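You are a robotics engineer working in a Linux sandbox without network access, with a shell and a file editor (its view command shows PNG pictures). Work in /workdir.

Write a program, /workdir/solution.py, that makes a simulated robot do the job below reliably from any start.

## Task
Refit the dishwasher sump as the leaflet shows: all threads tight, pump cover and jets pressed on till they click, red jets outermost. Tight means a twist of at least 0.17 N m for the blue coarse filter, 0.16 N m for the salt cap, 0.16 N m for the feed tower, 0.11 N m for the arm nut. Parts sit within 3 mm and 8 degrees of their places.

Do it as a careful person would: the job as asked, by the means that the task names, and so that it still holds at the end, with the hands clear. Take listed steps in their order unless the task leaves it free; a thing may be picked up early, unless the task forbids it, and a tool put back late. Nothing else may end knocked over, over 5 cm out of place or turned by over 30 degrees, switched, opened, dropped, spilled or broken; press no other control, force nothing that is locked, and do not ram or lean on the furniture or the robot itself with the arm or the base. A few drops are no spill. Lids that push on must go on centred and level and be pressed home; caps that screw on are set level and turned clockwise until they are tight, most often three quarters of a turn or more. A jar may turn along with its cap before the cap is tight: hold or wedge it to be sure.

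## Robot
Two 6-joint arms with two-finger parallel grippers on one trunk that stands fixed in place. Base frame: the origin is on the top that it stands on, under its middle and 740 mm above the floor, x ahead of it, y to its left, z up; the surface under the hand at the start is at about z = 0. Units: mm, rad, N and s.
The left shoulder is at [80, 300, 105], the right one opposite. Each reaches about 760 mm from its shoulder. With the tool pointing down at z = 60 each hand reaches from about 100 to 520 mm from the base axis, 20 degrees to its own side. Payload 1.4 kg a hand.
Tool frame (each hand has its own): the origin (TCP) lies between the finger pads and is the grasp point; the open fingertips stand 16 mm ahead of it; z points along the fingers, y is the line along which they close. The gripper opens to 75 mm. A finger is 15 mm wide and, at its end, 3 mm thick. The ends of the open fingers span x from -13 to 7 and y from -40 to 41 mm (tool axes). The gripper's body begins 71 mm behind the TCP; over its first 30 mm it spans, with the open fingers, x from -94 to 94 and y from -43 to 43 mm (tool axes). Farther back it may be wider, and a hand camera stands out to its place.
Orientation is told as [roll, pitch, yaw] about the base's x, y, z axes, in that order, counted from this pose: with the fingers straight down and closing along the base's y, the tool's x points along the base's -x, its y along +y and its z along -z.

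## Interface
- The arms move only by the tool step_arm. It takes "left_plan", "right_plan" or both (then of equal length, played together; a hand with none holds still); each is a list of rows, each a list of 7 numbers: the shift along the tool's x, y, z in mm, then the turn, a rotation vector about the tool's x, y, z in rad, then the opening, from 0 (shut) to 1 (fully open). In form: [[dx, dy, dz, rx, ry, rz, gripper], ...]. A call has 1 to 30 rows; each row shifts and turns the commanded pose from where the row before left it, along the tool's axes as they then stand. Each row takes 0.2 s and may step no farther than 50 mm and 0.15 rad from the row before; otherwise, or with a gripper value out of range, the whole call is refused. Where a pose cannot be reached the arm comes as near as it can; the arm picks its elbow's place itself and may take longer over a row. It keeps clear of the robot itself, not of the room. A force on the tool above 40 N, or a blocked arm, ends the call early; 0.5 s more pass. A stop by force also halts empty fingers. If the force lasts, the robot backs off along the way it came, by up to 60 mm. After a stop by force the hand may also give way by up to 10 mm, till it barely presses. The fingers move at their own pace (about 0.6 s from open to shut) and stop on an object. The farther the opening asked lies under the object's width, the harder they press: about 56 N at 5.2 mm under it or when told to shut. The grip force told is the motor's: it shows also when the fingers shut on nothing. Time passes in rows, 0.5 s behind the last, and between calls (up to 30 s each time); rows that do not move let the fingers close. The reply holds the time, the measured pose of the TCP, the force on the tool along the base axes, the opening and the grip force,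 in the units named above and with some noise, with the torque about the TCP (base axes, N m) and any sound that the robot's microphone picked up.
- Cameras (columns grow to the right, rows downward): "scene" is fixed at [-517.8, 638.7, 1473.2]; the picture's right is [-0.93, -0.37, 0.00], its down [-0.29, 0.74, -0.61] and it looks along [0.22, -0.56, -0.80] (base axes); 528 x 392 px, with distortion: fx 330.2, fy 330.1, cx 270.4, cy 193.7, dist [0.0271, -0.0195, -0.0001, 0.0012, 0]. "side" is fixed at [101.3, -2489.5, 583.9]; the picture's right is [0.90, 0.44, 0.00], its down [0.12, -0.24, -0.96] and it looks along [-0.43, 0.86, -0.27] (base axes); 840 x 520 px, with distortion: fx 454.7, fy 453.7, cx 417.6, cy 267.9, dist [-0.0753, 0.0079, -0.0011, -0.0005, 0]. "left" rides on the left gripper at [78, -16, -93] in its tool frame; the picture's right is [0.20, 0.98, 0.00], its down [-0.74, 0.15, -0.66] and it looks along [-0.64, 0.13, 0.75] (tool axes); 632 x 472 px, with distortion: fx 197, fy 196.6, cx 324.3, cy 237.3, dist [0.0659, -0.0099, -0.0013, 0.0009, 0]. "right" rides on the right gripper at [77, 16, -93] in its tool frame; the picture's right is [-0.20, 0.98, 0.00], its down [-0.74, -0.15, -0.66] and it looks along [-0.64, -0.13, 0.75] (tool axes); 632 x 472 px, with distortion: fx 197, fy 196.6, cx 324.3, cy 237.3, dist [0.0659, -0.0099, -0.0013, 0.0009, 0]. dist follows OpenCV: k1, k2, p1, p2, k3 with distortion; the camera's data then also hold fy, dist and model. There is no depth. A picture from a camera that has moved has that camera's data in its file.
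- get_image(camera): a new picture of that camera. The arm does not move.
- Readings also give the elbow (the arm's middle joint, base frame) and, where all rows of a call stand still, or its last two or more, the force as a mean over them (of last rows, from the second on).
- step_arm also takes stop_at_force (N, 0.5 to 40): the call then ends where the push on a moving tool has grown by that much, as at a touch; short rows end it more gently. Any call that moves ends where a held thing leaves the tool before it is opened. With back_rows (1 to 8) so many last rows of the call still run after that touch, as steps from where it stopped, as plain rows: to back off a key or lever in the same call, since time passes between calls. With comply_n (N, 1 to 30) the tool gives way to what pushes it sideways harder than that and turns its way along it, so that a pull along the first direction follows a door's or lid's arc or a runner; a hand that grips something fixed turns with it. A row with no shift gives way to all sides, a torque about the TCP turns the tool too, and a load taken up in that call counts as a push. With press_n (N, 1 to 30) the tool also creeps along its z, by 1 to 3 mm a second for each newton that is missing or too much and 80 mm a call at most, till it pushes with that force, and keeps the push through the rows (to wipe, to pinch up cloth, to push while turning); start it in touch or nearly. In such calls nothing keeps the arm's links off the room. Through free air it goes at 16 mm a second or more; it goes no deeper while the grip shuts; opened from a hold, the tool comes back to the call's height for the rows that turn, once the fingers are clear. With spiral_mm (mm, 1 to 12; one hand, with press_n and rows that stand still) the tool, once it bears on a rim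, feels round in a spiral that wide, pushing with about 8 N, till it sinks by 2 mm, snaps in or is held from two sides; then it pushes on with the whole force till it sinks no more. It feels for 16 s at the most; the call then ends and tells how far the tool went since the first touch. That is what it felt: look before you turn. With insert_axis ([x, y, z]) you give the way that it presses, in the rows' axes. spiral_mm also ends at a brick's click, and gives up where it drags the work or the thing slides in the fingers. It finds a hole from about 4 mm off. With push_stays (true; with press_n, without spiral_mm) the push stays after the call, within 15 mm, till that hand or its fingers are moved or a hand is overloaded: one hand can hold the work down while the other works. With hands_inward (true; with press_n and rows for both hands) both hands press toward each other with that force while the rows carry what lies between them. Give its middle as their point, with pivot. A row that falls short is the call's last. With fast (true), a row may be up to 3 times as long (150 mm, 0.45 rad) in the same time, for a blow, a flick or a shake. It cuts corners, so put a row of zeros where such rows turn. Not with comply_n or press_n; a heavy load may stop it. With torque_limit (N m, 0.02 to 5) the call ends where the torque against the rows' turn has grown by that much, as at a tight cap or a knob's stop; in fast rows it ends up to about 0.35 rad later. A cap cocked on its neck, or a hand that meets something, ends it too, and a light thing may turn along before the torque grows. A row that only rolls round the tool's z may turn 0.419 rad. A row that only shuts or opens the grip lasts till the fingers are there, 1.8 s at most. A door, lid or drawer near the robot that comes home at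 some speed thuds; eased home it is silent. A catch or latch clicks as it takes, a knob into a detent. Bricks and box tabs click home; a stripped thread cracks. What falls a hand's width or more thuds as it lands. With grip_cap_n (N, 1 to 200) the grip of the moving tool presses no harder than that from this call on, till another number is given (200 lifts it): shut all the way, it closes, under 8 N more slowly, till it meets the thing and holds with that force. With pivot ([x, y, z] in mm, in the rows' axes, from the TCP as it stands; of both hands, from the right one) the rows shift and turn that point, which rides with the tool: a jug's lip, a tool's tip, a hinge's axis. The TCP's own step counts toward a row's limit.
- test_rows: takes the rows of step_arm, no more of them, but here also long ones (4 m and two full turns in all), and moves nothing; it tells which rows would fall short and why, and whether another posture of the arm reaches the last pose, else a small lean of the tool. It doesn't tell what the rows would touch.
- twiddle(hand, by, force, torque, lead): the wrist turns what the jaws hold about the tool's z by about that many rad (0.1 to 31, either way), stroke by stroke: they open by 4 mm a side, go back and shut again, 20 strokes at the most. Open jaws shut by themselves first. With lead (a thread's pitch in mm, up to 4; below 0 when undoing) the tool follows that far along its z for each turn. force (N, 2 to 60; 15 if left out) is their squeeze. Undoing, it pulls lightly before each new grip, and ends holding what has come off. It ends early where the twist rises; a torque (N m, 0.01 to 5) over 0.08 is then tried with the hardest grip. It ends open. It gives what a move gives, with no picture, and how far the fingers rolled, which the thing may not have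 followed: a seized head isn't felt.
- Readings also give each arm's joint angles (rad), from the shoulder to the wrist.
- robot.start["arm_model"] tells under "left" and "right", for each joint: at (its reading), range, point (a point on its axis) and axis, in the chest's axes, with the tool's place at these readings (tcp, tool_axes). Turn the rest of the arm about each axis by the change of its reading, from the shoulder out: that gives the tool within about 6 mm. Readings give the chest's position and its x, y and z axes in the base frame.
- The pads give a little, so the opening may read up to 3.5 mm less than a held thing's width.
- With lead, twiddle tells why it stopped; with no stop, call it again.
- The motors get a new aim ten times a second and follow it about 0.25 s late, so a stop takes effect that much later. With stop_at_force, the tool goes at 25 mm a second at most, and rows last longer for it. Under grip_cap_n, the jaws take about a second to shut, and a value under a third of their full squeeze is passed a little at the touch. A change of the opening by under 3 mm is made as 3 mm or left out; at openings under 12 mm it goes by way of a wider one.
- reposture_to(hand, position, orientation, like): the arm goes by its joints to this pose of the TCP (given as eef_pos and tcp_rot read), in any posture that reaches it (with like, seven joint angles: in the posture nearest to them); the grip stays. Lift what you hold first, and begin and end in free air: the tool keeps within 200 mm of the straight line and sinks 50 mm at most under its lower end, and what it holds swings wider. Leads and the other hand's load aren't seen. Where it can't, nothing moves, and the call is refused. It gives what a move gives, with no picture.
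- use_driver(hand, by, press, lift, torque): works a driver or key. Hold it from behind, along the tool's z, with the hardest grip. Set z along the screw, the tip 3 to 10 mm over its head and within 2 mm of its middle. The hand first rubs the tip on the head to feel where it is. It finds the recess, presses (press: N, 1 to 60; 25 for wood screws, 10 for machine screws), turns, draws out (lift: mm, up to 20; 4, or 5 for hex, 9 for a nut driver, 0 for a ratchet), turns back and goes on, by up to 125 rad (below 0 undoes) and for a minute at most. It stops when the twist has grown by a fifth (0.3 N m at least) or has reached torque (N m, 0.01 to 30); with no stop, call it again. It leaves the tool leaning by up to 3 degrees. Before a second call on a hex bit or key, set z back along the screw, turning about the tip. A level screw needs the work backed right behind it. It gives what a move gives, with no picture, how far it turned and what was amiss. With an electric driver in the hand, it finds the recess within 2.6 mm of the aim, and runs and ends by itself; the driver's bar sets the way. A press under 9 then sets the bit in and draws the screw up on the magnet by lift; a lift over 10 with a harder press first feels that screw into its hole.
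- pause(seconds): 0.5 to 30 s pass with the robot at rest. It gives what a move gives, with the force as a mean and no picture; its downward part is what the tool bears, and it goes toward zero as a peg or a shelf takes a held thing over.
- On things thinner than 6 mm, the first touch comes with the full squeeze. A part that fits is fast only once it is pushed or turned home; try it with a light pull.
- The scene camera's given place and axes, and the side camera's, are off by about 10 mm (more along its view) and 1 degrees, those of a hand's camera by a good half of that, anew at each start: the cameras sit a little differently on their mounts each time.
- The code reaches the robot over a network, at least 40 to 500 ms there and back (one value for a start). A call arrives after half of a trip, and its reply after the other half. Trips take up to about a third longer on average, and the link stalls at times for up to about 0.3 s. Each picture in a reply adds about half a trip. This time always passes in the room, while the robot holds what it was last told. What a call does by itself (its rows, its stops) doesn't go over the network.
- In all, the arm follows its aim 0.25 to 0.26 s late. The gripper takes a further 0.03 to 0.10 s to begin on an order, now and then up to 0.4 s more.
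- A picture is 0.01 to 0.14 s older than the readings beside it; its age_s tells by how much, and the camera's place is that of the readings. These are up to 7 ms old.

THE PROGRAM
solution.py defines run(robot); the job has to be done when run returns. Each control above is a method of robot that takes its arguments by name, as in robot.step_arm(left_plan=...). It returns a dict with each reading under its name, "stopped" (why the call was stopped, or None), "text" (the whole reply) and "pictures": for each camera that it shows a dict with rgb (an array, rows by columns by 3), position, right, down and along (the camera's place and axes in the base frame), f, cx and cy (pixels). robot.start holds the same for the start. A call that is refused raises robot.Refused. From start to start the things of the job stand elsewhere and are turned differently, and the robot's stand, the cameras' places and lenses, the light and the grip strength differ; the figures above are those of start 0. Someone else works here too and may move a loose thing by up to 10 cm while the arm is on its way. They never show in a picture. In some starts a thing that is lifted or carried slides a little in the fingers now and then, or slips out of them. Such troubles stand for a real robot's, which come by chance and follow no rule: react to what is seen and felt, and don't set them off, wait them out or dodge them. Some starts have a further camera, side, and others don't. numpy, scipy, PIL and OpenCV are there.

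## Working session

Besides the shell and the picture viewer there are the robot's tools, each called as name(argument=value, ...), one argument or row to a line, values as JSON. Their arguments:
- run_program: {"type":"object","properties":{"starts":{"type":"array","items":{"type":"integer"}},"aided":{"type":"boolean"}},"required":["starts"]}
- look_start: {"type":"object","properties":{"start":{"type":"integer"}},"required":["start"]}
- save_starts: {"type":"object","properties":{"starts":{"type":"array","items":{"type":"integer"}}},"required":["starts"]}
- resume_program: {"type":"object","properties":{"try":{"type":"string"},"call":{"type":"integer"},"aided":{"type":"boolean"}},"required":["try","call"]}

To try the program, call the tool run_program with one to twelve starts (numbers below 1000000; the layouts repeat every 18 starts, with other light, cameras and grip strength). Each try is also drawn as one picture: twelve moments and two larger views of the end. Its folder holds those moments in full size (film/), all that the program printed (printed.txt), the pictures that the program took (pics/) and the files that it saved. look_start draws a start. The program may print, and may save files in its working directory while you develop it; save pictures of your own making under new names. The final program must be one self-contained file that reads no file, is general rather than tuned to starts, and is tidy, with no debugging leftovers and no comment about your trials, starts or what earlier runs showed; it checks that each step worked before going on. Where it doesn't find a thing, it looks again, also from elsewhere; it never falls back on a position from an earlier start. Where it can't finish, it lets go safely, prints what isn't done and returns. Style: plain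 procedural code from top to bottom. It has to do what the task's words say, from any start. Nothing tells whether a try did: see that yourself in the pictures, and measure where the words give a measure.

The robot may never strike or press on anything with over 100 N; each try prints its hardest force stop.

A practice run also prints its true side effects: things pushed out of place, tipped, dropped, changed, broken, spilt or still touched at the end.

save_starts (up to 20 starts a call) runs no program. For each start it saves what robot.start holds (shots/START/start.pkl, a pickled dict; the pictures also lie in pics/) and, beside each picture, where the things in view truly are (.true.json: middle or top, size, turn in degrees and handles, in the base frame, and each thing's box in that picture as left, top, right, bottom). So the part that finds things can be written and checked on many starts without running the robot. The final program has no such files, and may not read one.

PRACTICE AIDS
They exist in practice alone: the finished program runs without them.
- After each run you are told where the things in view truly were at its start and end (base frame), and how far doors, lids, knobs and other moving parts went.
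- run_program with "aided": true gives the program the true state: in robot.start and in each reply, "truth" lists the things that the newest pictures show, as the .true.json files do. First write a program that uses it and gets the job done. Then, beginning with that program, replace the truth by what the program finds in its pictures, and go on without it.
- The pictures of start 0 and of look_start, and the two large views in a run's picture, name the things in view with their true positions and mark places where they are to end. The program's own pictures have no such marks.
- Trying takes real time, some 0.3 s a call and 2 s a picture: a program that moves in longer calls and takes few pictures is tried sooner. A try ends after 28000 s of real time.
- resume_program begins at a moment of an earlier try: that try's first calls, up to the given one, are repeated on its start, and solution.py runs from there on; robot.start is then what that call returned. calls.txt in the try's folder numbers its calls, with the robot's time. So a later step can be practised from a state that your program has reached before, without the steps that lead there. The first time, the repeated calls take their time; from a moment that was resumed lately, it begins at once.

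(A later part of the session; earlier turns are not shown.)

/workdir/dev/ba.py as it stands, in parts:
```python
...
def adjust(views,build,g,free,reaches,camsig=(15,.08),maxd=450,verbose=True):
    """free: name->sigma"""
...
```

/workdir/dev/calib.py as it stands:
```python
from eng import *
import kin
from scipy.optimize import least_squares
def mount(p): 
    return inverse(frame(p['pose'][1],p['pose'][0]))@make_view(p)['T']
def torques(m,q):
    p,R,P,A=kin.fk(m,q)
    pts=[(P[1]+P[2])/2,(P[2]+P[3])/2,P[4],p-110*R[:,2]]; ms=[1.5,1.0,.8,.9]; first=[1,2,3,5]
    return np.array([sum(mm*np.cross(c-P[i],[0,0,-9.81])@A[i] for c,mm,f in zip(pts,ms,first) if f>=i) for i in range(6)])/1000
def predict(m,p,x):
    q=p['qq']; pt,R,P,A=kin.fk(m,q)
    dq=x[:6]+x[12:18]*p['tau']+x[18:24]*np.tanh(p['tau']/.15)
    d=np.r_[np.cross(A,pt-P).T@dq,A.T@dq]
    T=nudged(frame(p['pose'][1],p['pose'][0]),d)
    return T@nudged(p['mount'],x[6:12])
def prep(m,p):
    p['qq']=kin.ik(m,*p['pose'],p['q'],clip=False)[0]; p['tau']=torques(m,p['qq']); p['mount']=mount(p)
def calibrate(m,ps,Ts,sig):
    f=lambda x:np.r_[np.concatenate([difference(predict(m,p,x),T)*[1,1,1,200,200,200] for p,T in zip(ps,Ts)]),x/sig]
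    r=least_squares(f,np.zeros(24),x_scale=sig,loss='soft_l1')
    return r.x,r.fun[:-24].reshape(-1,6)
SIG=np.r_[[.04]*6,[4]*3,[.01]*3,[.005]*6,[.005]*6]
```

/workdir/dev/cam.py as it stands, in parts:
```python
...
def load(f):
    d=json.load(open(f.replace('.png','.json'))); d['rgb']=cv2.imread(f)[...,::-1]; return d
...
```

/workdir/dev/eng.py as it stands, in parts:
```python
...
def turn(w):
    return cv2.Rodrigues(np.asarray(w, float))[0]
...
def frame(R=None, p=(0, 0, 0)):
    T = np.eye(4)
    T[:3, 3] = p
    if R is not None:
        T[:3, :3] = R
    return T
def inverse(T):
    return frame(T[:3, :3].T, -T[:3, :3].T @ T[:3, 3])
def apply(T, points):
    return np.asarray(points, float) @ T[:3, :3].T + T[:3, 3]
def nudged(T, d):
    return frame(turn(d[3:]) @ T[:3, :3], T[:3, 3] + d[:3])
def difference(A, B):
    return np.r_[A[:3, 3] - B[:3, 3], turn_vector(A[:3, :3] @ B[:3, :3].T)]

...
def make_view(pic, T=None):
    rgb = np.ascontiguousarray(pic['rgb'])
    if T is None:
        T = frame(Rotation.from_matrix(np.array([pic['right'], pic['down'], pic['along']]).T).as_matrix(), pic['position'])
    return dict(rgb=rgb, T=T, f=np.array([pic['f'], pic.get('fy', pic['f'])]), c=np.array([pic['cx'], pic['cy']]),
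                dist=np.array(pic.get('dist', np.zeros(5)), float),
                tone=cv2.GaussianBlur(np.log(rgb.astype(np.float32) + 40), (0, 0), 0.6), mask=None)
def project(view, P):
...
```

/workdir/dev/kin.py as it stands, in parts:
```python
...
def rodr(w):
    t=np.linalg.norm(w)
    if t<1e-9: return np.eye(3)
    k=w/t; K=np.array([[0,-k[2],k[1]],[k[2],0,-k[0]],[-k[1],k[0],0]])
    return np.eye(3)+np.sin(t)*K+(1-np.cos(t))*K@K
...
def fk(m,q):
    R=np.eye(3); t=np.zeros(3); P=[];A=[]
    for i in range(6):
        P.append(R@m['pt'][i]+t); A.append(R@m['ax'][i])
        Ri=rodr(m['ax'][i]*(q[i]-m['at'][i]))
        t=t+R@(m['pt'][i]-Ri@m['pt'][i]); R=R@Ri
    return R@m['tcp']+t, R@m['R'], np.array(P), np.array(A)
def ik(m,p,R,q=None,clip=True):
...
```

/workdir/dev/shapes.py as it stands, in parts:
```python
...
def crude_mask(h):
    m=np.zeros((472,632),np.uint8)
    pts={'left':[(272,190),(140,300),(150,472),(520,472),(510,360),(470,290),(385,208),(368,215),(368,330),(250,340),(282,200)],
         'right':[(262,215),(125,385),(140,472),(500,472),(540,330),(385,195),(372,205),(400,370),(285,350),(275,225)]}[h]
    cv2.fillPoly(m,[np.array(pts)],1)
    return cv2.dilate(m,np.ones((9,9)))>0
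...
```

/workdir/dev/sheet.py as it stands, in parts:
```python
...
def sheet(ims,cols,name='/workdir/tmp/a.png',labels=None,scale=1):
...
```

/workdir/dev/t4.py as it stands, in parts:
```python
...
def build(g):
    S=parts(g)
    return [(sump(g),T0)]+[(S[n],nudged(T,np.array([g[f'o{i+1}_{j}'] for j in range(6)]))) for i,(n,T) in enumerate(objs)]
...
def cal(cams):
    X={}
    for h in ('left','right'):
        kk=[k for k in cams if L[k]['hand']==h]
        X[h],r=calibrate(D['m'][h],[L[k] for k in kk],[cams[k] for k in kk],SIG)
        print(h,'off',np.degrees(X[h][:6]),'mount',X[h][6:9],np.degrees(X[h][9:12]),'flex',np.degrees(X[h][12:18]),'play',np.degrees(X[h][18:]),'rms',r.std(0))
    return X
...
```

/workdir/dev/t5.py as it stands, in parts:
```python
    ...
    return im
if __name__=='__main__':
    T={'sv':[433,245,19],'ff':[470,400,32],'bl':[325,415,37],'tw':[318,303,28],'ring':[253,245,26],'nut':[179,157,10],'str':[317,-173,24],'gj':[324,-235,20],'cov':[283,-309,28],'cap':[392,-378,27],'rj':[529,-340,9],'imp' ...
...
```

View /workdir/tmp/a.png

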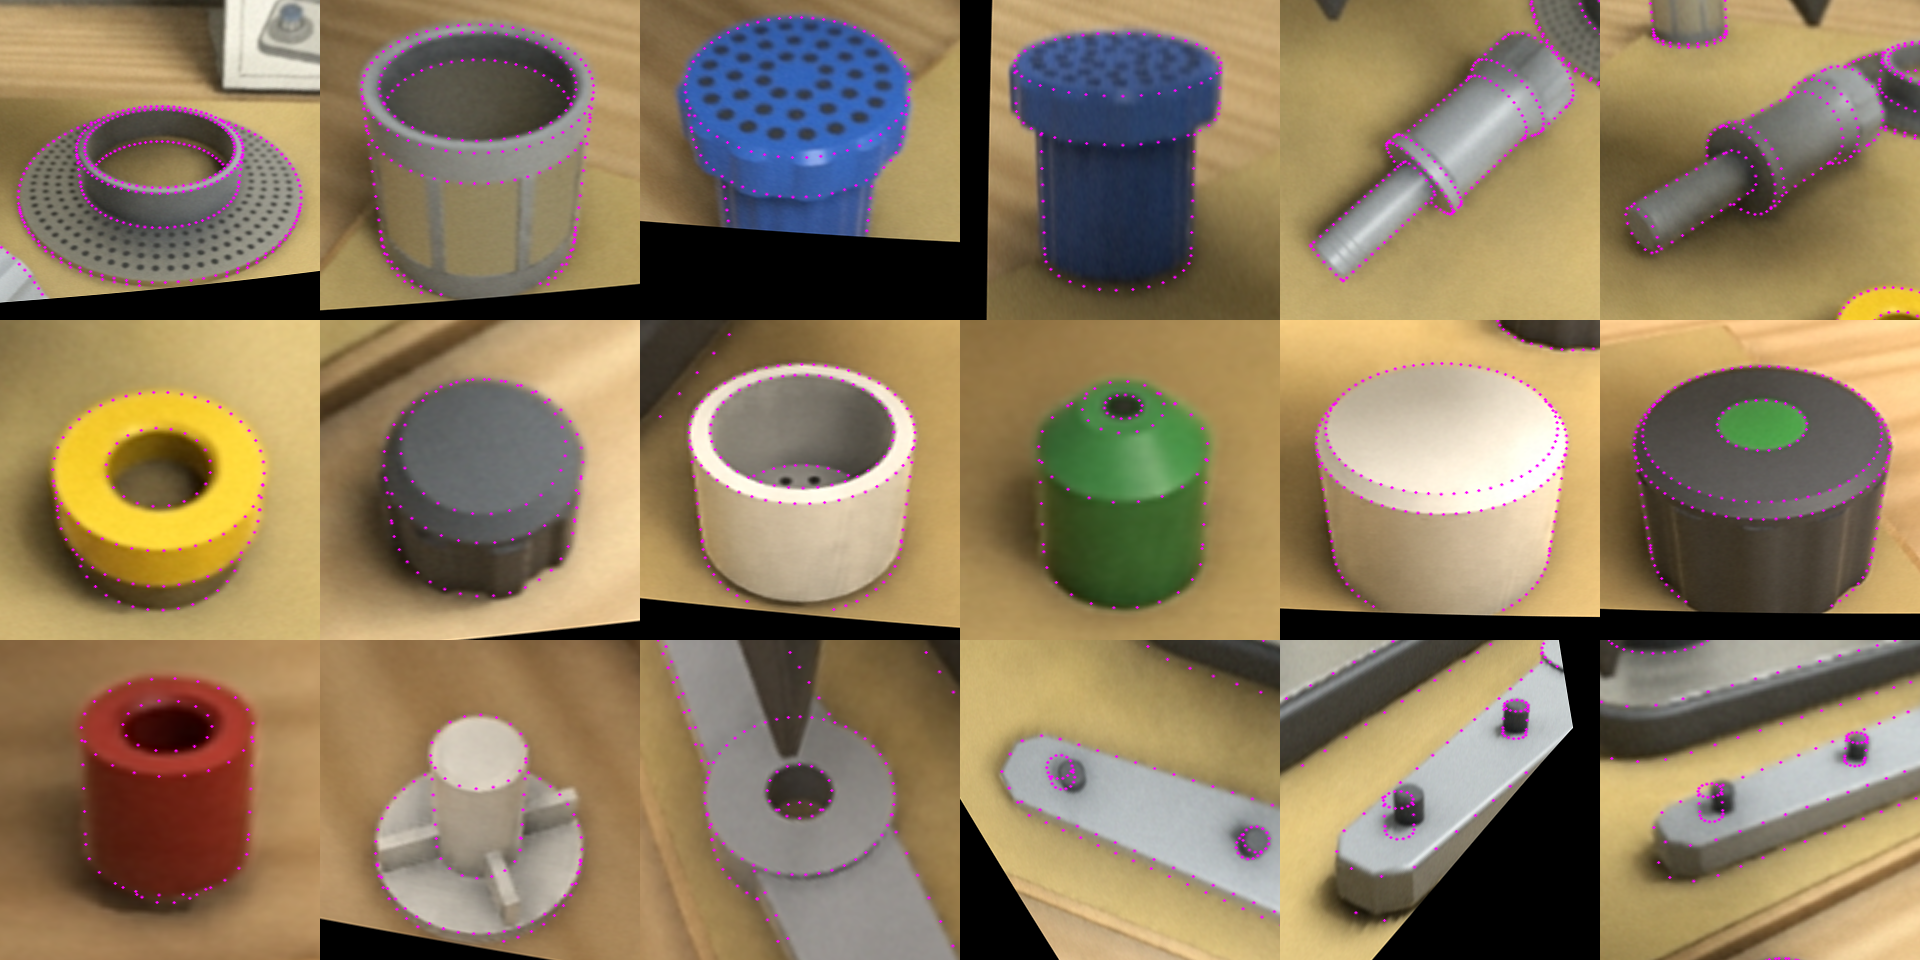

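```bash
cd /workdir/dev; cat > t6.py <<'EOF'
exec(open('t4.py').read().split('X=cal(cams)')[0])
cams,g,items,X=pickle.load(open('cams2.pkl','rb'))
g.update(ar_b=126,ar_a=68,ff_a=6,ar_t=15,ar_h=17,ar_n=3.5)
V=[]
for k in ks:
    v=make_view(L[k],cams[k]); v['mask']=crude_mask(L[k]['hand']); V.append(v)
free={k:1. for k in g if k not in 'ab'}
for k in g:
    if k[0]=='o' and k[1].isdigit():
        i,j=map(int,k[1:].split('_')); n=objs[i-1][0]
        free[k]=[.3,.3,.1,1e-4,1e-4,1e-4][j]
        if n=='feed tower': free[k]=[1,1,1,.02,.02,.02][j]
        if n=='spray arm' and j==5: free[k]=.005
for k in ['sv_h','ff_h','bl_h','tw_h','rg_h','nt_h','st_h','cv_h','cp_h','im_h','jt_h','ar_z','qh']: free[k]=.1
sc=adjust(V,build,g,free,[2,2,1.5,1.5,1.5],camsig=(5,.03))
print({k:round(float(x),1) for k,x in g.items() if not (k[0]=='o' and k[1].isdigit())})
for i,(n,T) in enumerate(objs): print(n,np.array([g[f'o{i+1}_{j}'] for j in range(6)]))
cams={k:v['T'] for k,v in zip(ks,V)}; X=cal(cams)
pickle.dump((cams,g,build(g),X),open('cams3.pkl','wb'))
EOF
python3 t6.py
cat > t7.py <<'EOF'
from ba import *
from calib import *
D=pickle.load(open('../runs/005_start0/log.pkl','rb')); L=D['pics']
cams,g,items,X=pickle.load(open('cams3.pkl','rb'))
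for h in ('left','right'):
    m=D['m'][h]; mv=[x for x in D['moves'] if x['h']==h]; prev=m['at']
    kk=[k for k in cams if L[k]['hand']==h]
    for k,x in zip(kk,mv):
        p=L[k]; prep(m,p)
        T=cams[k]@inverse(nudged(p['mount'],X[h][6:12]))
        qt=kin.ik(m,T[:3,3],T[:3,:3],p['qq'],clip=False)[0]
        qc=kin.ik(m,*x['cmd'],p['qq'],clip=False)[0]
        print(k,'true-read',np.degrees(qt-p['qq']),'dir',np.sign(np.round((p['qq']-prev)*40)).astype(int),'cmd-read',np.degrees(qc-p['qq']),'tau',p['tau'][1:5].round(1)); prev=p['qq']
EOF
python3 t7.py
```

```text
2 0.63
2 0.637
1.5 0.639
1.5 0.641
1.5 0.642
{'zt': 34.8, 'zb': 31.0, 'ti': 3.7, 'rc': 31.1, 'fx': -18.1, 'fy': 82.1, 'fr': 26.4, 'fi': 23.4, 'fh': 49.6, 'sx': 36.1, 'sy': -100.6, 'sr': 21.9, 'si': 18.2, 'sh': 47.8, 'px': -52.2, 'py': -52.5, 'pr': 21.9, 'pi': 19.1, 'ph': 45.9, 'tx': 22.1, 'ty': -0.2, 'tr': 12.9, 'th': 47.5, 'qr': 2.9, 'qh': 52.1, 'a': 94.0, 'b': 142.0, 'sv_r': 52.1, 'sv_t': 2.2, 'sv_o': 29.7, 'sv_i': 26.6, 'sv_h': 15.7, 'ff_r': 22.8, 'ff_i': 19.4, 'ff_h': 41.7, 'ff_a': 7.9, 'ff_b': 34.7, 'bl_r': 24.8, 'bl_b': 19.0, 'bl_z': 40.7, 'bl_h': 51.9, 'tw_r': 18.1, 'tw_a': 15.5, 'tw_b': 22.7, 'tw_s': 15.2, 'tw_c': 58.0, 'tw_d': 62.3, 'tw_f': 16.9, 'tw_p': 8.0, 'tw_h': 104.0, 'rg_r': 16.1, 'rg_i': 8.0, 'rg_h': 8.9, 'pg_r': 13.9, 'nt_r': 15.1, 'nt_h': 20.0, 'nt_c': 16.7, 'nt_t': 12.1, 'st_r': 18.1, 'st_i': 14.7, 'st_h': 24.9, 'st_f': 4.0, 'cv_r': 25.4, 'cv_h': 33.0, 'cv_c': 30.3, 'cv_t': 23.2, 'cp_r': 26.0, 'cp_h': 30.9, 'cp_c': 28.7, 'cp_t': 24.0, 'cp_g': 9.1, 'im_r': 17.1, 'im_t': 3.5, 'im_s': 7.0, 'im_h': 26.8, 'jt_r': 7.7, 'jt_a': 13.5, 'jt_t': 3.6, 'jt_h': 18.1, 'jt_i': 4.0, 'jt_o': 1.7, 'ar_r': 23.1, 'ar_i': 7.9, 'ar_h': 18.2, 'ar_t': 15.7, 'ar_w': 18.4, 'ar_v': 11.6, 'ar_l': 140.1, 'ar_e':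 5.5, 'ar_n': 3.8, 'ar_a': 68.2, 'ar_b': 125.4, 'ar_z': 24.5}
pump impeller [-0.49 -0.36 -0.16  0.    0.   -0.  ]
flat sieve [-0.03  0.49  0.01  0.    0.    0.  ]
fine filter [-0.37  0.61 -0.05 -0.    0.   -0.  ]
salt strainer [-0.23 -0.41  0.06  0.   -0.   -0.  ]
spray arm [-0.39 -0.19 -0.08  0.   -0.    0.  ]
pump cover [-0.23 -0.35  0.07  0.   -0.   -0.  ]
blue coarse filter [-0.93  0.32 -0.06  0.   -0.    0.  ]
salt cap [-0.3  -0.43  0.02  0.    0.    0.  ]
feed tower [-0.09  0.62  0.69  0.   -0.01  0.  ]
arm nut [-0.48  0.03  0.05 -0.   -0.    0.  ]
jet [-0.22 -0.49  0.1  -0.    0.    0.  ]
jet [-0.15 -0.53 -0.01  0.   -0.   -0.  ]
jet [-0.24 -0.38  0.02 -0.    0.   -0.  ]
jet [-0.63 -0.7  -0.19 -0.   -0.    0.  ]
yellow bearing ring [-0.36  0.59 -0.1  -0.    0.    0.  ]
peg [-0.44  0.5   0.09 -0.   -0.    0.  ]
left off [ 0.52 -3.25  3.94 -2.93 -0.09  2.94] mount [-0.19 -1.87 -3.14] [-0.15 -0.76 -0.09] flex [-0.    0.16 -0.29  0.54  0.02  0.04] play [-0.   -0.03  0.03  0.    0.03  0.6 ] rms [1.36 3.44 1.99 1.08 1.28 0.95]
right off [ 0.52 -1.72  1.59 -1.53  0.05 -2.03] mount [-1.07  3.02  3.55] [ 0.06 -0.04 -0.3 ] flex [-0.    0.11 -0.14  0.61  0.03  0.04] play [-0.   -0.02  0.02 -0.03  0.04  0.24] rms [1.15 2.57 0.98 1.65 0.95 0.79]
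1 true-read [-0.03 -2.42  1.72 -2.25 -0.34  2.33] dir [ 0 -1  1 -1  0  0] cmd-read [-0.12 -0.04 -0.45  0.91  0.13 -0.14] tau [4.2 5.6 0.4 0. ]
2 true-read [ 0.75 -2.49  3.26 -3.31  0.14  3.1 ] dir [ 1  1 -1  0  0  0] cmd-read [-0.09 -0.08  0.79 -1.11  0.02 -0.11] tau [8.7 5.6 0.5 0. ]
3 true-read [ 0.75 -2.17  3.15 -3.43  0.06  3.13] dir [ 0  1  1 -1  0  0] cmd-read [-0.07 -0.18  1.82 -0.93  0.1  -0.1 ] tau [9.7 5.6 0.2 0. ]
4 true-read [ 0.42 -1.92  2.78 -3.12 -0.22  2.64] dir [-1  1  0 -1  0  1] cmd-read [-0.09  0.54 -0.1  -0.35 -0.    0.71] tau [10.3  5.7  0.3  0.2]
5 true-read [ 0.82 -2.31  3.62 -3.71  0.23  3.5 ] dir [ 1  0  0  0  1 -1] cmd-read [ 0.39  0.57 -0.28 -0.02  0.5  -0.33] tau [10.3  5.7  0.3 -0.2]
6 true-read [ 0.94 -2.21  3.44 -3.44  0.3   3.04] dir [ 0  1 -1  1  0  1] cmd-read [-0.3   0.91 -1.27  0.58 -0.02  0.57] tau [10.8  5.8  0.5 -0. ]
7 true-read [ 0.31 -1.73  2.44 -2.87 -0.3   2.37] dir [-1 -1  1 -1 -1  1] cmd-read [-0.18 -0.87  0.84 -0.79 -0.16  0.59] tau [10.4  6.1  0.6  0.3]
8 true-read [ 0.88 -2.29  3.69 -3.75  0.53  3.45] dir [ 1  0  1 -1  1 -1] cmd-read [ 0.39 -0.31  0.04  0.15  0.36 -0.44] tau [10.4  6.1  0.7 -0.3]
9 true-read [ 0.77 -1.67  2.69 -3.14  0.49  3.22] dir [ 1  1 -1  1 -1  1] cmd-read [ 0.23  0.85 -1.36  0.91 -0.22  0.49] tau [10.8  5.9  0.5 -0. ]
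10 true-read [ 0.5  -1.9   2.83 -3.31 -0.02  2.51] dir [-1 -1  1 -1 -1  1] cmd-read [-0.08 -0.79  0.39 -0.38 -0.23  0.83] tau [10.   6.3  0.8  0.4]
11 true-read [ 1.72 -2.7   3.29 -3.25  1.01  3.87] dir [ 1 -1  1  1  1 -1] cmd-read [ 0.45 -0.35  0.15  0.34  0.6  -0.21] tau [ 6.3  6.3  1.2 -0.3]
12 true-read [ 1.05 -2.14  1.82 -2.28  0.52  2.61] dir [-1  0  0  0 -1  1] cmd-read [ 0.05 -0.14 -0.25  0.07 -0.13  0.61] tau [6.3 6.3 1.2 0.3]
13 true-read [ 0.98 -2.33  1.85 -1.88  0.41  2.74] dir [-1 -1  1 -1  1 -1] cmd-read [-0.06 -0.42  0.41 -0.46  0.57 -0.41] tau [6.2 6.5 1.2 0. ]
14 true-read [ 0.56 -1.77  1.92 -2.16  0.41  2.77] dir [ 1  1 -1  1  0  0] cmd-read [ 0.74  0.65 -0.94  0.61  0.33 -0.18] tau [9.  6.5 1.2 0. ]
15 true-read [ 0.83 -2.59  3.45 -3.47  0.15  2.94] dir [-1  1 -1  1  0  0] cmd-read [ 0.    0.79 -1.32  1.15  0.16  0.11] tau [8.8 5.6 0.5 0. ]
16 true-read [-0.02 -2.77  3.99 -4.04 -0.24  2.47] dir [-1  1  1 -1  0  0] cmd-read [-0.17  1.46 -0.54  0.1  -0.26 -0.3 ] tau [10.2  5.5  0.1 -0. ]
17 true-read [-0.02 -2.63  1.97 -1.91 -0.13  2.27] dir [ 0 -1  1 -1  0  0] cmd-read [ 0.33 -0.63  0.38 -0.12 -0.1  -0.05] tau [ 5.6  6.3  1.2 -0. ]
18 true-read [-0.09 -3.07  3.34 -3.38 -0.12  2.48] dir [ 0  1 -1  1  0  0] cmd-read [ 0.54  0.93 -1.69  1.09  0.19  0.2 ] tau [ 7.1  5.7  0.5 -0. ]
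19 true-read [-0.75 -0.51  0.88 -1.83 -1.04  1.71] dir [-1  1 -1  1  0  0] cmd-read [-0.36  0.01  0.39 -0.15 -0.11 -0.27] tau [11.2  5.6  0.2  0. ]
20 true-read [-0.65 -1.93  1.89 -2.57 -0.21  3.15] dir [ 0 -1  1 -1  0  0] cmd-read [-0.12 -0.76  0.71 -0.43 -0.16 -0.1 ] tau [ 7.5  6.5  1.2 -0. ]
21 true-read [-0.63 -2.    2.27 -3.03 -0.39  1.85] dir [-1  1 -1  1  0  0] cmd-read [-0.06  0.95 -0.87  0.32  0.28 -0.13] tau [ 7.9  5.4 -0.1  0. ]
22 true-read [-1.32 -2.18  0.23 -0.14 -1.38  1.78] dir [ 0 -1  1 -1  0  0] cmd-read [ 0.12 -0.68  1.07 -0.98 -0.16 -0.05] tau [ 3.2  6.6  1.2 -0. ]
23 true-read [-0.44 -2.5   2.77 -3.26 -0.33  2.32] dir [ 1  1 -1  1  0  0] cmd-read [ 0.69  0.93 -1.03  0.5   0.4   0.44] tau [ 7.   5.3 -0.1  0. ]
24 true-read [ 0.13 -2.27  2.22 -2.63 -0.3   2.83] dir [ 1 -1  1 -1  0  0] cmd-read [ 0.48  0.02  0.04 -0.24  0.4   0.28] tau [ 5.4  5.2 -0.1  0. ]
25 true-read [ 0.49 -2.93  1.09 -0.84  0.19  2.91] dir [ 0 -1  1 -1  0  0] cmd-read [ 0.21 -0.34  0.64 -0.69  0.3   0.11] tau [1.4 6.4 0.9 0. ]
26 true-read [ 1.39 -1.79  1.87 -2.63 -0.04  4.18] dir [ 1  1 -1  1  0  0] cmd-read [ 0.87  0.83 -1.05  0.62 -0.11  0.42] tau [ 4.8  5.2 -0.1 -0. ]
27 true-read [ 2.76 -2.12  0.95 -1.29  1.51  4.7 ] dir [ 0 -1  1 -1 -1  0] cmd-read [ 0.46 -0.25  0.44 -0.52  0.69  0.31] tau [1.5 6.2 0.8 0. ]
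28 true-read [ 0.98 -1.6   2.41 -3.35  0.03  3.72] dir [ 1  1 -1  1  1  0] cmd-read [ 0.48  0.65 -0.62  0.14 -0.29 -0.16] tau [ 8.3  5.4 -0.1 -0. ]
29 true-read [ 1.49 -1.94  2.94 -3.61  0.17  4.25] dir [ 1  0 -1  1  0 -1] cmd-read [ 0.28  0.03 -0.45  0.32 -0.05 -0.62] tau [ 8.4  5.3 -0.  -0.2]
30 true-read [-0.06 -2.44  1.81 -2.26 -0.24  2.25] dir [-1 -1  1 -1  0  1] cmd-read [-0.1  -0.26  0.08 -0.21 -0.19  0.37] tau [ 4.2  5.5  0.4 -0. ]
0 true-read [-0.17 -1.59  1.02 -1.27 -0.89 -2.51] dir [-1 -1  1 -1  0  0] cmd-read [-0.4  -0.59  0.61 -0.41  0.04 -0.28] tau [4.5 5.5 0.4 0. ]
31 true-read [ 0.87 -0.24  0.14 -1.02  0.4  -1.67] dir [ 1  1 -1 -1  0  0] cmd-read [ 0.5   0.67 -0.73 -0.46  0.39 -0.03] tau [9.  5.6 0.5 0. ]
32 true-read [ 0.67 -0.38  0.63 -1.38  0.11 -1.92] dir [-1  1  1 -1  0  0] cmd-read [-0.42  1.14  0.35 -0.49  0.09 -0.1 ] tau [10.5  5.6  0.3  0. ]
33 true-read [ 0.48 -0.92  1.37 -1.65 -0.01 -2.2 ] dir [-1  0  1 -1  0  1] cmd-read [-0.51 -0.78  0.75 -0.51 -0.26  0.06] tau [10.7  5.9  0.4  0.2]
34 true-read [ 0.48 -0.52  0.85 -1.59  0.16 -1.85] dir [ 1  0  0  0  1 -1] cmd-read [ 0.33 -0.54  0.25 -0.2   0.49 -0.45] tau [10.6  5.9  0.4 -0.2]
35 true-read [ 0.54 -0.11  0.37 -1.24  0.37 -1.89] dir [ 1 -1  1  0  0  1] cmd-read [ 0.21 -0.76  0.34  0.44 -0.1   0.5 ] tau [ 9.9  5.8  0.4 -0. ]
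36 true-read [ 0.98 -0.56  0.57 -1.02  0.72 -2.44] dir [-1 -1  1 -1  0  1] cmd-read [-0.17 -0.81  0.48 -0.08  0.18 -0.23] tau [7.1 6.5 1.2 0. ]
37 true-read [ 0.71 -0.92  0.84 -1.11  0.52 -2.5 ] dir [-1  1 -1  0  0  0] cmd-read [-0.29  0.07 -0.48  0.39 -0.05 -0.23] tau [7.6 6.5 1.2 0. ]
38 true-read [ 1.   -1.23  1.18 -1.37  0.62 -2.06] dir [ 1 -1 -1  1 -1  1] cmd-read [ 0.4  -0.57 -0.83  0.72 -0.13  0.5 ] tau [6.4 6.3 1.2 0.4]
39 true-read [ 1.7  -0.19  0.35 -1.34  1.04 -1.2 ] dir [ 1 -1  0  0  1 -1] cmd-read [ 0.2   0.38 -0.38  0.22  0.28 -0.54] tau [ 6.2  6.3  1.2 -0.3]
40 true-read [ 0.65 -0.82  0.87 -1.56 -0.06 -1.84] dir [-1  1  1  1 -1  1] cmd-read [-0.32  0.47  0.56  0.46 -0.4   0.22] tau [ 8.1  5.4 -0.  -0. ]
41 true-read [ 0.9  -1.27  0.47 -0.53  0.58 -2.11] dir [ 0 -1  1 -1 -1  0] cmd-read [ 0.11 -0.66  0.68 -0.45  0.42  0.02] tau [3.3 6.5 1.2 0. ]
42 true-read [ 0.49 -1.18  1.15 -1.69 -0.32 -1.93] dir [-1  1 -1  1  0  0] cmd-read [-0.25  0.52 -0.07 -0.28 -0.23  0.11] tau [ 7.4  5.3 -0.1 -0. ]
43 true-read [ 0.67 -1.62  0.51 -0.38  0.33 -2.14] dir [ 0 -1  1 -1  0  0] cmd-read [ 0.11 -0.77  0.96 -0.62  0.25 -0.03] tau [2.6 6.5 1.2 0. ]
44 true-read [ 0.32 -1.7   1.33 -1.6  -0.51 -2.06] dir [-1  1 -1  1  0  0] cmd-read [-0.29  0.53 -0.76  0.63 -0.17  0.17] tau [ 5.7  5.3 -0.1 -0. ]
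45 true-read [ 0.57 -1.94  0.4  -0.08 -0.06 -2.15] dir [ 0 -1  1 -1  0  0] cmd-read [ 0.28 -0.67  0.84 -0.59  0.52  0.24] tau [0.9 6.6 1.2 0. ]
46 true-read [-0.33 -1.88  2.58 -2.73 -1.1  -2.74] dir [-1  1 -1  1  0  0] cmd-read [-0.04  0.07  0.29 -0.07 -0.11  0.05] tau [ 9.8  5.4 -0.1 -0. ]
47 true-read [-0.19 -2.03  1.37 -1.07 -0.79 -2.55] dir [ 0 -1  1 -1  0  0] cmd-read [ 0.11 -0.68  0.74 -0.37  0.25  0.14] tau [5.  6.4 1.2 0. ]
48 true-read [-0.02 -0.9   1.06 -1.24  0.16 -1.99] dir [ 1  1 -1  1  0  0] cmd-read [ 0.57  1.   -1.38  0.89  0.29  0.16] tau [11.2  6.   0.5  0. ]
49 true-read [ 0.1  -0.54 -0.06  0.01  0.53 -2.2 ] dir [ 0 -1  1 -1  0  0] cmd-read [ 0.24 -1.08  0.7  -0.41  0.14  0.12] tau [8.5 6.4 1.3 0. ]
50 true-read [ 0.55 -0.85  0.84 -1.6  -0.22 -1.63] dir [ 1 -1 -1  1  0  0] cmd-read [ 0.27 -0.47 -0.91  0.58  0.17  0.35] tau [ 6.5  5.3 -0.1 -0. ]
51 true-read [ 0.96  0.43 -0.08 -1.18  0.17 -1.27] dir [ 1  1  1 -1  0  0] cmd-read [ 0.18  0.17 -0.03  0.32  0.4  -0.06] tau [ 6.9  5.3 -0.1  0. ]
52 true-read [ 1.72  0.34 -0.18 -0.85  1.36 -1.41] dir [ 0 -1  1 -1  0  0] cmd-read [ 0.37 -0.86  0.68 -0.45  0.52  0.02] tau [3.1 6.3 0.9 0. ]
53 true-read [ 1.02  0.01  0.44 -1.59  0.33 -1.44] dir [-1  1 -1  1  1  0] cmd-read [-0.33  0.72 -0.57  0.36 -0.4  -0.11] tau [ 8.9  5.4 -0.1 -0. ]
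54 true-read [-0.15 -1.57  1.01 -1.23 -0.79 -2.46] dir [-1 -1  1  1  0  0] cmd-read [ 0.16 -0.6   0.25  0.64 -0.28  0.03] tau [ 4.5  5.6  0.4 -0. ]
```

```bash
cd /workdir/dev; cat > t8.py <<'EOF'
from ba import *
from calib import *
from scipy.optimize import minimize
D=pickle.load(open('../runs/005_start0/log.pkl','rb')); L=D['pics']
cams,g,items,X=pickle.load(open('cams3.pkl','rb'))
def links(m,q):
    R=np.eye(3); out=[]
    for i in range(6):
        out.append(R); R=R@kin.rodr(m['ax'][i]*(q[i]-m['at'][i]))
    return out
def feats(m,p):
    q=p['qq']; pt,R,P,A=kin.fk(m,q); C=make_view(p)['T']; c=C[:3,3]; Rs=links(m,q)
    tw=lambda a,o:np.r_[np.cross(a,c-o),a]
    Jq=np.array([tw(A[i],P[i]) for i in range(6)]).T
    F={}
    F['off']=Jq
    F['mountp']=np.vstack([C[:3,:3],np.zeros((3,3))]); F['mountr']=np.array([tw(a,c) for a in C[:3,:3].T]).T
    F['basep']=np.vstack([np.eye(3),np.zeros((3,3))]); F['baser']=np.array([tw(a,P[0]) for a in np.eye(3)]).T
    F['linkp']=np.hstack([np.vstack([r,np.zeros((3,3))]) for r in Rs[1:]])
    F['linkr']=np.array([tw(a,P[i]) for i in range(1,6) for a in Rs[i].T]).T
    F['flex']=(Jq*p['tau'])[:,1:3]; F['flexw']=(Jq*p['tau'])[:,3:5]
    F['play']=Jq*np.tanh(p['tau']/.1)
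    F['dir']=Jq*p['dir']
    F['lag']=Jq*p['lag']
    F['scale']=Jq*(q-m['at'])
    F['sin2']=np.hstack([Jq*np.sin(2*q),Jq*np.cos(2*q)])
    return F
data={}
for h in ('left','right'):
    m=D['m'][h]; mv=[x for x in D['moves'] if x['h']==h]; prev=m['at']; rows=[]
    for k,x in zip([k for k in cams if L[k]['hand']==h],mv):
        p=L[k]; prep(m,p); p['dir']=np.tanh((p['qq']-prev)*50); prev=p['qq']; p['lag']=kin.ik(m,*x['cmd'],p['qq'],clip=False)[0]-p['qq']
        if k in (19,20,21,22): continue
        rows.append((feats(m,p),difference(cams[k],make_view(p)['T'])))
    data[h]=rows
names=list(rows[0][0]); s0=dict(off=.04,mountp=3,mountr=.01,basep=4,baser=.01,linkp=1,linkr=.005,flex=.003,flexw=.01,play=.003,dir=.002,lag=.1,scale=.01,sin2=.003)
W=np.array([1,1,1,200,200,200.])
def nll(x,show=False):
    tot=0
    for h,rows in data.items():
        A=np.vstack([W[:,None]*np.hstack([F[n]*np.exp(s) for n,s in zip(names,x)]) for F,y in rows]); y=np.concatenate([W*y for F,y in rows])
        K=A@A.T+np.diag(np.tile(np.repeat(np.exp(2*x[-2:]),3),len(rows)))
        al=np.linalg.solve(K,y); tot+=.5*y@al+.5*np.linalg.slogdet(K)[1]
        if show:
            th=A.T@al; i=0
            for n,s in zip(names,x):
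                k=rows[0][0][n].shape[1]; print(h,n,th[i:i+k]*np.exp(s)*(1 if n[-1]=='p' or n=='lag' else 57.3)); i+=k
            print('rms',(y-A@th).reshape(-1,6).std(0))
    return tot
r=minimize(nll,np.log([s0[n] for n in names]+[.5,.5]),method='L-BFGS-B',bounds=[(-10,3)]*(len(names)+2))
print(dict(zip(names+['np','nr'],np.exp(r.x).round(4).tolist()))); nll(r.x,True)
EOF
python3 t8.py
```

```text
{'off': 0.0245, 'mountp': 2.9577, 'mountr': 0.0061, 'basep': 4.611, 'baser': 0.0099, 'linkp': 0.0042, 'linkr': 0.0014, 'flex': 0.0008, 'flexw': 0.0034, 'play': 0.0, 'dir': 0.0011, 'lag': 0.0006, 'scale': 0.0026, 'sin2': 0.0, 'np': 0.4916, 'nr': 0.5333}
left off [-0.36 -0.39  0.09 -2.54 -0.8   2.28]
left mountp [-3.57  2.94 -1.24]
left mountr [-0.59  0.18  0.09]
left basep [-9.89  2.18 -1.55]
left baser [ 0.25 -0.54  0.06]
left linkp [ 0.  0. -0.  0.  0.  0. -0.  0. -0.  0.  0.  0.  0.  0.  0.]
left linkr [-0.   -0.   -0.    0.03  0.   -0.01 -0.04 -0.01 -0.04 -0.    0.01  0.   -0.01  0.02  0.01]
left flex [0.03 0.  ]
left flexw [0.15 0.09]
left play [ 0. -0.  0. -0.  0.  0.]
left dir [-0.12 -0.03 -0.02 -0.03 -0.05 -0.02]
left lag [-0.  0. -0. -0. -0.  0.]
left scale [ 0.07  0.07  0.03 -0.21 -0.01 -0.17]
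left sin2 [ 0.  0. -0.  0.  0. -0. -0. -0. -0.  0.  0. -0.]
rms [0.35 0.45 0.4  0.29 0.44 0.29]
right off [-0.19 -0.01  0.18 -1.39 -0.69 -2.74]
right mountp [ 2.61 -1.6   4.3 ]
right mountr [-0.01 -0.01 -0.33]
right basep [-4.05  2.19 -0.05]
right baser [-0.17 -0.98 -0.03]
right linkp [-0.  0. -0.  0.  0.  0. -0.  0. -0. -0.  0. -0. -0.  0. -0.]
right linkr [ 0.01  0.   -0.    0.05  0.   -0.06  0.08 -0.   -0.11  0.   -0.01  0.   -0.   -0.    0.01]
right flex [ 0.06 -0.  ]
right flexw [0.2  0.08]
right play [ 0. -0.  0.  0.  0.  0.]
right dir [-0.09 -0.02 -0.02 -0.07 -0.01 -0.04]
right lag [-0.  0. -0.  0. -0.  0.]
right scale [ 0.06  0.08  0.09 -0.15 -0.02 -0.12]
right sin2 [ 0.  0. -0.  0.  0.  0. -0.  0. -0.  0.  0.  0.]
rms [0.58 0.43 0.4  0.46 0.72 0.59]
```

```bash
cd /workdir/dev
cat > t9.py <<'EOF'
exec(open('t8.py').read().split("names=list")[0])
sg={'off': 0.0245, 'mountp': 2.9577, 'mountr': 0.0061, 'basep': 4.611, 'baser': 0.0099, 'linkr': 0.0014, 'flex': 0.0008, 'flexw': 0.0034,'dir':.0011}
W=np.array([1,1,1,200,200,200.]); TH={}
def full(F): return np.hstack([F[n]*s for n,s in sg.items()])
for h,rows in data.items():
    A=np.vstack([W[:,None]*full(F) for F,y in rows]); y=np.concatenate([W*y for F,y in rows])
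    TH[h]=np.linalg.solve(A.T@A+.25*np.eye(A.shape[1]),A.T@y)
def truecam(p):
    h=p['hand']; prep(D['m'][h],p); p['dir']=np.zeros(6); p['lag']=np.zeros(6)
    return nudged(make_view(p)['T'],full(feats(D['m'][h],p))@TH[h])
def truemount(p):
    t=TH[p['hand']]; return p['mount']@frame(turn(t[9:12]*sg['mountr']),t[6:9]*sg['mountp'])
def ortho(v,T,u,w,o,n=(560,560),s=.5):
    gg=np.mgrid[0:n[1],0:n[0]]*s
    uv=project(v,apply(T,np.array(o)+gg[1][...,None]*np.array(u)+gg[0][...,None]*np.array(w))).astype(np.float32)
    im=cv2.remap(v['rgb'],uv[...,0],uv[...,1],cv2.INTER_CUBIC)
    im=(255*(im/255.)**.6).astype(np.uint8)
    for a in range(0,n[0],40): im[::4,a]=(0,255,255); cv2.putText(im,str(int((np.array(o)+a*s*np.array(u))@np.abs(u))),(a,12),0,.4,(255,0,0))
    for a in range(0,n[1],40): im[a,::4]=(0,255,255); cv2.putText(im,str(int((np.array(o)+a*s*np.array(w))@np.abs(w))),(0,a),0,.4,(255,0,0))
    return im
if __name__=='__main__':
    for k in range(55,63): print(k,L[k]['hand'],L[k].get('pose',[0])[0],L[k].get('width'))
    tl={k:truecam(L[k])@inverse(truemount(L[k])) for k in (59,61)}
    sheet([ortho(make_view(L[58],truecam(L[58])),tl[59],[-1,0,0],[0,0,1],[140,-40,-240]),ortho(make_view(L[62],truecam(L[62])),tl[59],[-1,0,0],[0,0,1],[140,-8,-240]),ortho(make_view(L[60],truecam(L[60])),tl[61],[0,1,0],[0,0,1],[-50,-140,-240])],3)
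    pickle.dump({h:truemount(L[k]) for h,k in (('left',59),('right',58))},open('mount0.pkl','wb'))
EOF
python3 t9.py
```

```text
55 right [299.9 -99.7 200.5] 75.0
56 scene 0 None
57 right [299.9 -99.7 200.5] 75.0
58 right [299.9 -99.7 200.5] 75.0
59 left [301.5 103.1 149.4] 75.0
60 right [299.8 -99.6 200.6] 75.0
61 left [301.5 100.9 148.3] 22.0
62 right [299.7 -99.5 200.6] 75.0
```

View /workdir/tmp/a.png

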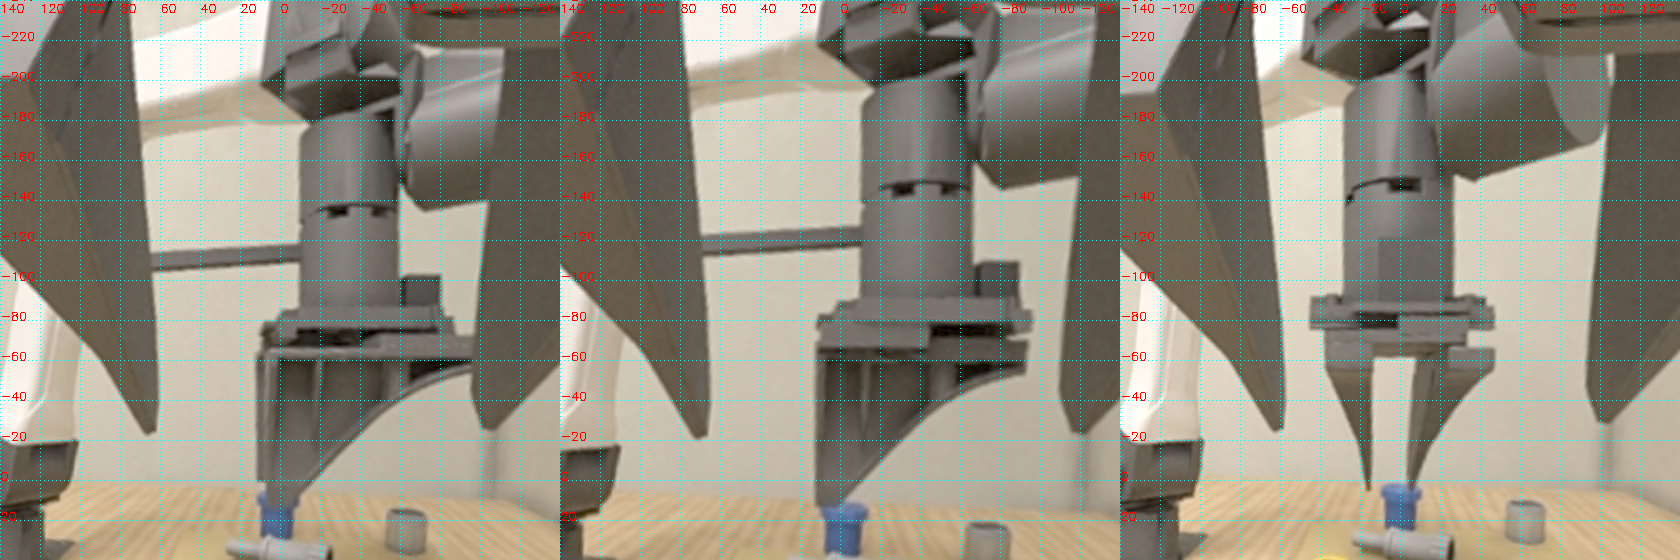

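```bash
cd /workdir/dev; cat > t10.py <<'EOF'
exec(open('t9.py').read().split("if __name__")[0])
M=pickle.load(open('mount0.pkl','rb'))
print(M)
ims=[]
for k in (52,49):
  v=make_view(L[k],M['right'])
  for y in (37.5,-37.5):
    ims.append(ortho(v,np.eye(4),[-1,0,0],[0,0,1],[30,y,-70],(480,400),.25))
v=make_view(L[27],M['left'])
for y in (-37.5,37.5): ims.append(ortho(v,np.eye(4),[-1,0,0],[0,0,1],[30,y,-70],(480,400),.25))
sheet(ims,4)
im=cv2.resize((255*(L[52]['rgb'][170:,90:570]/255.)**.6).astype(np.uint8),None,fx=3,fy=3,interpolation=cv2.INTER_CUBIC)
for u in range(100,570,20): cv2.putText(im,str(u),((u-90)*3-10,10),0,.35,(255,0,0)); im[::6,(u-90)*3+1]=(0,255,255)
for w in range(180,472,20): cv2.putText(im,str(w),(0,(w-170)*3),0,.35,(255,0,0)); im[(w-170)*3+1,::6]=(0,255,255)
cv2.imwrite('../tmp/b.png',im[...,::-1])
EOF
python3 t10.py
```

```text
{'left': array([[  0.2 ,  -0.73,  -0.65,  75.2 ],
       [  0.98,   0.15,   0.14, -19.89],
       [ -0.  ,  -0.66,   0.75, -97.07],
       [  0.  ,   0.  ,   0.  ,   1.  ]]), 'right': array([[ -0.2 ,  -0.74,  -0.64,  76.38],
       [  0.98,  -0.15,  -0.13,  18.38],
       [  0.  ,  -0.65,   0.76, -89.71],
       [  0.  ,   0.  ,   0.  ,   1.  ]])}
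```

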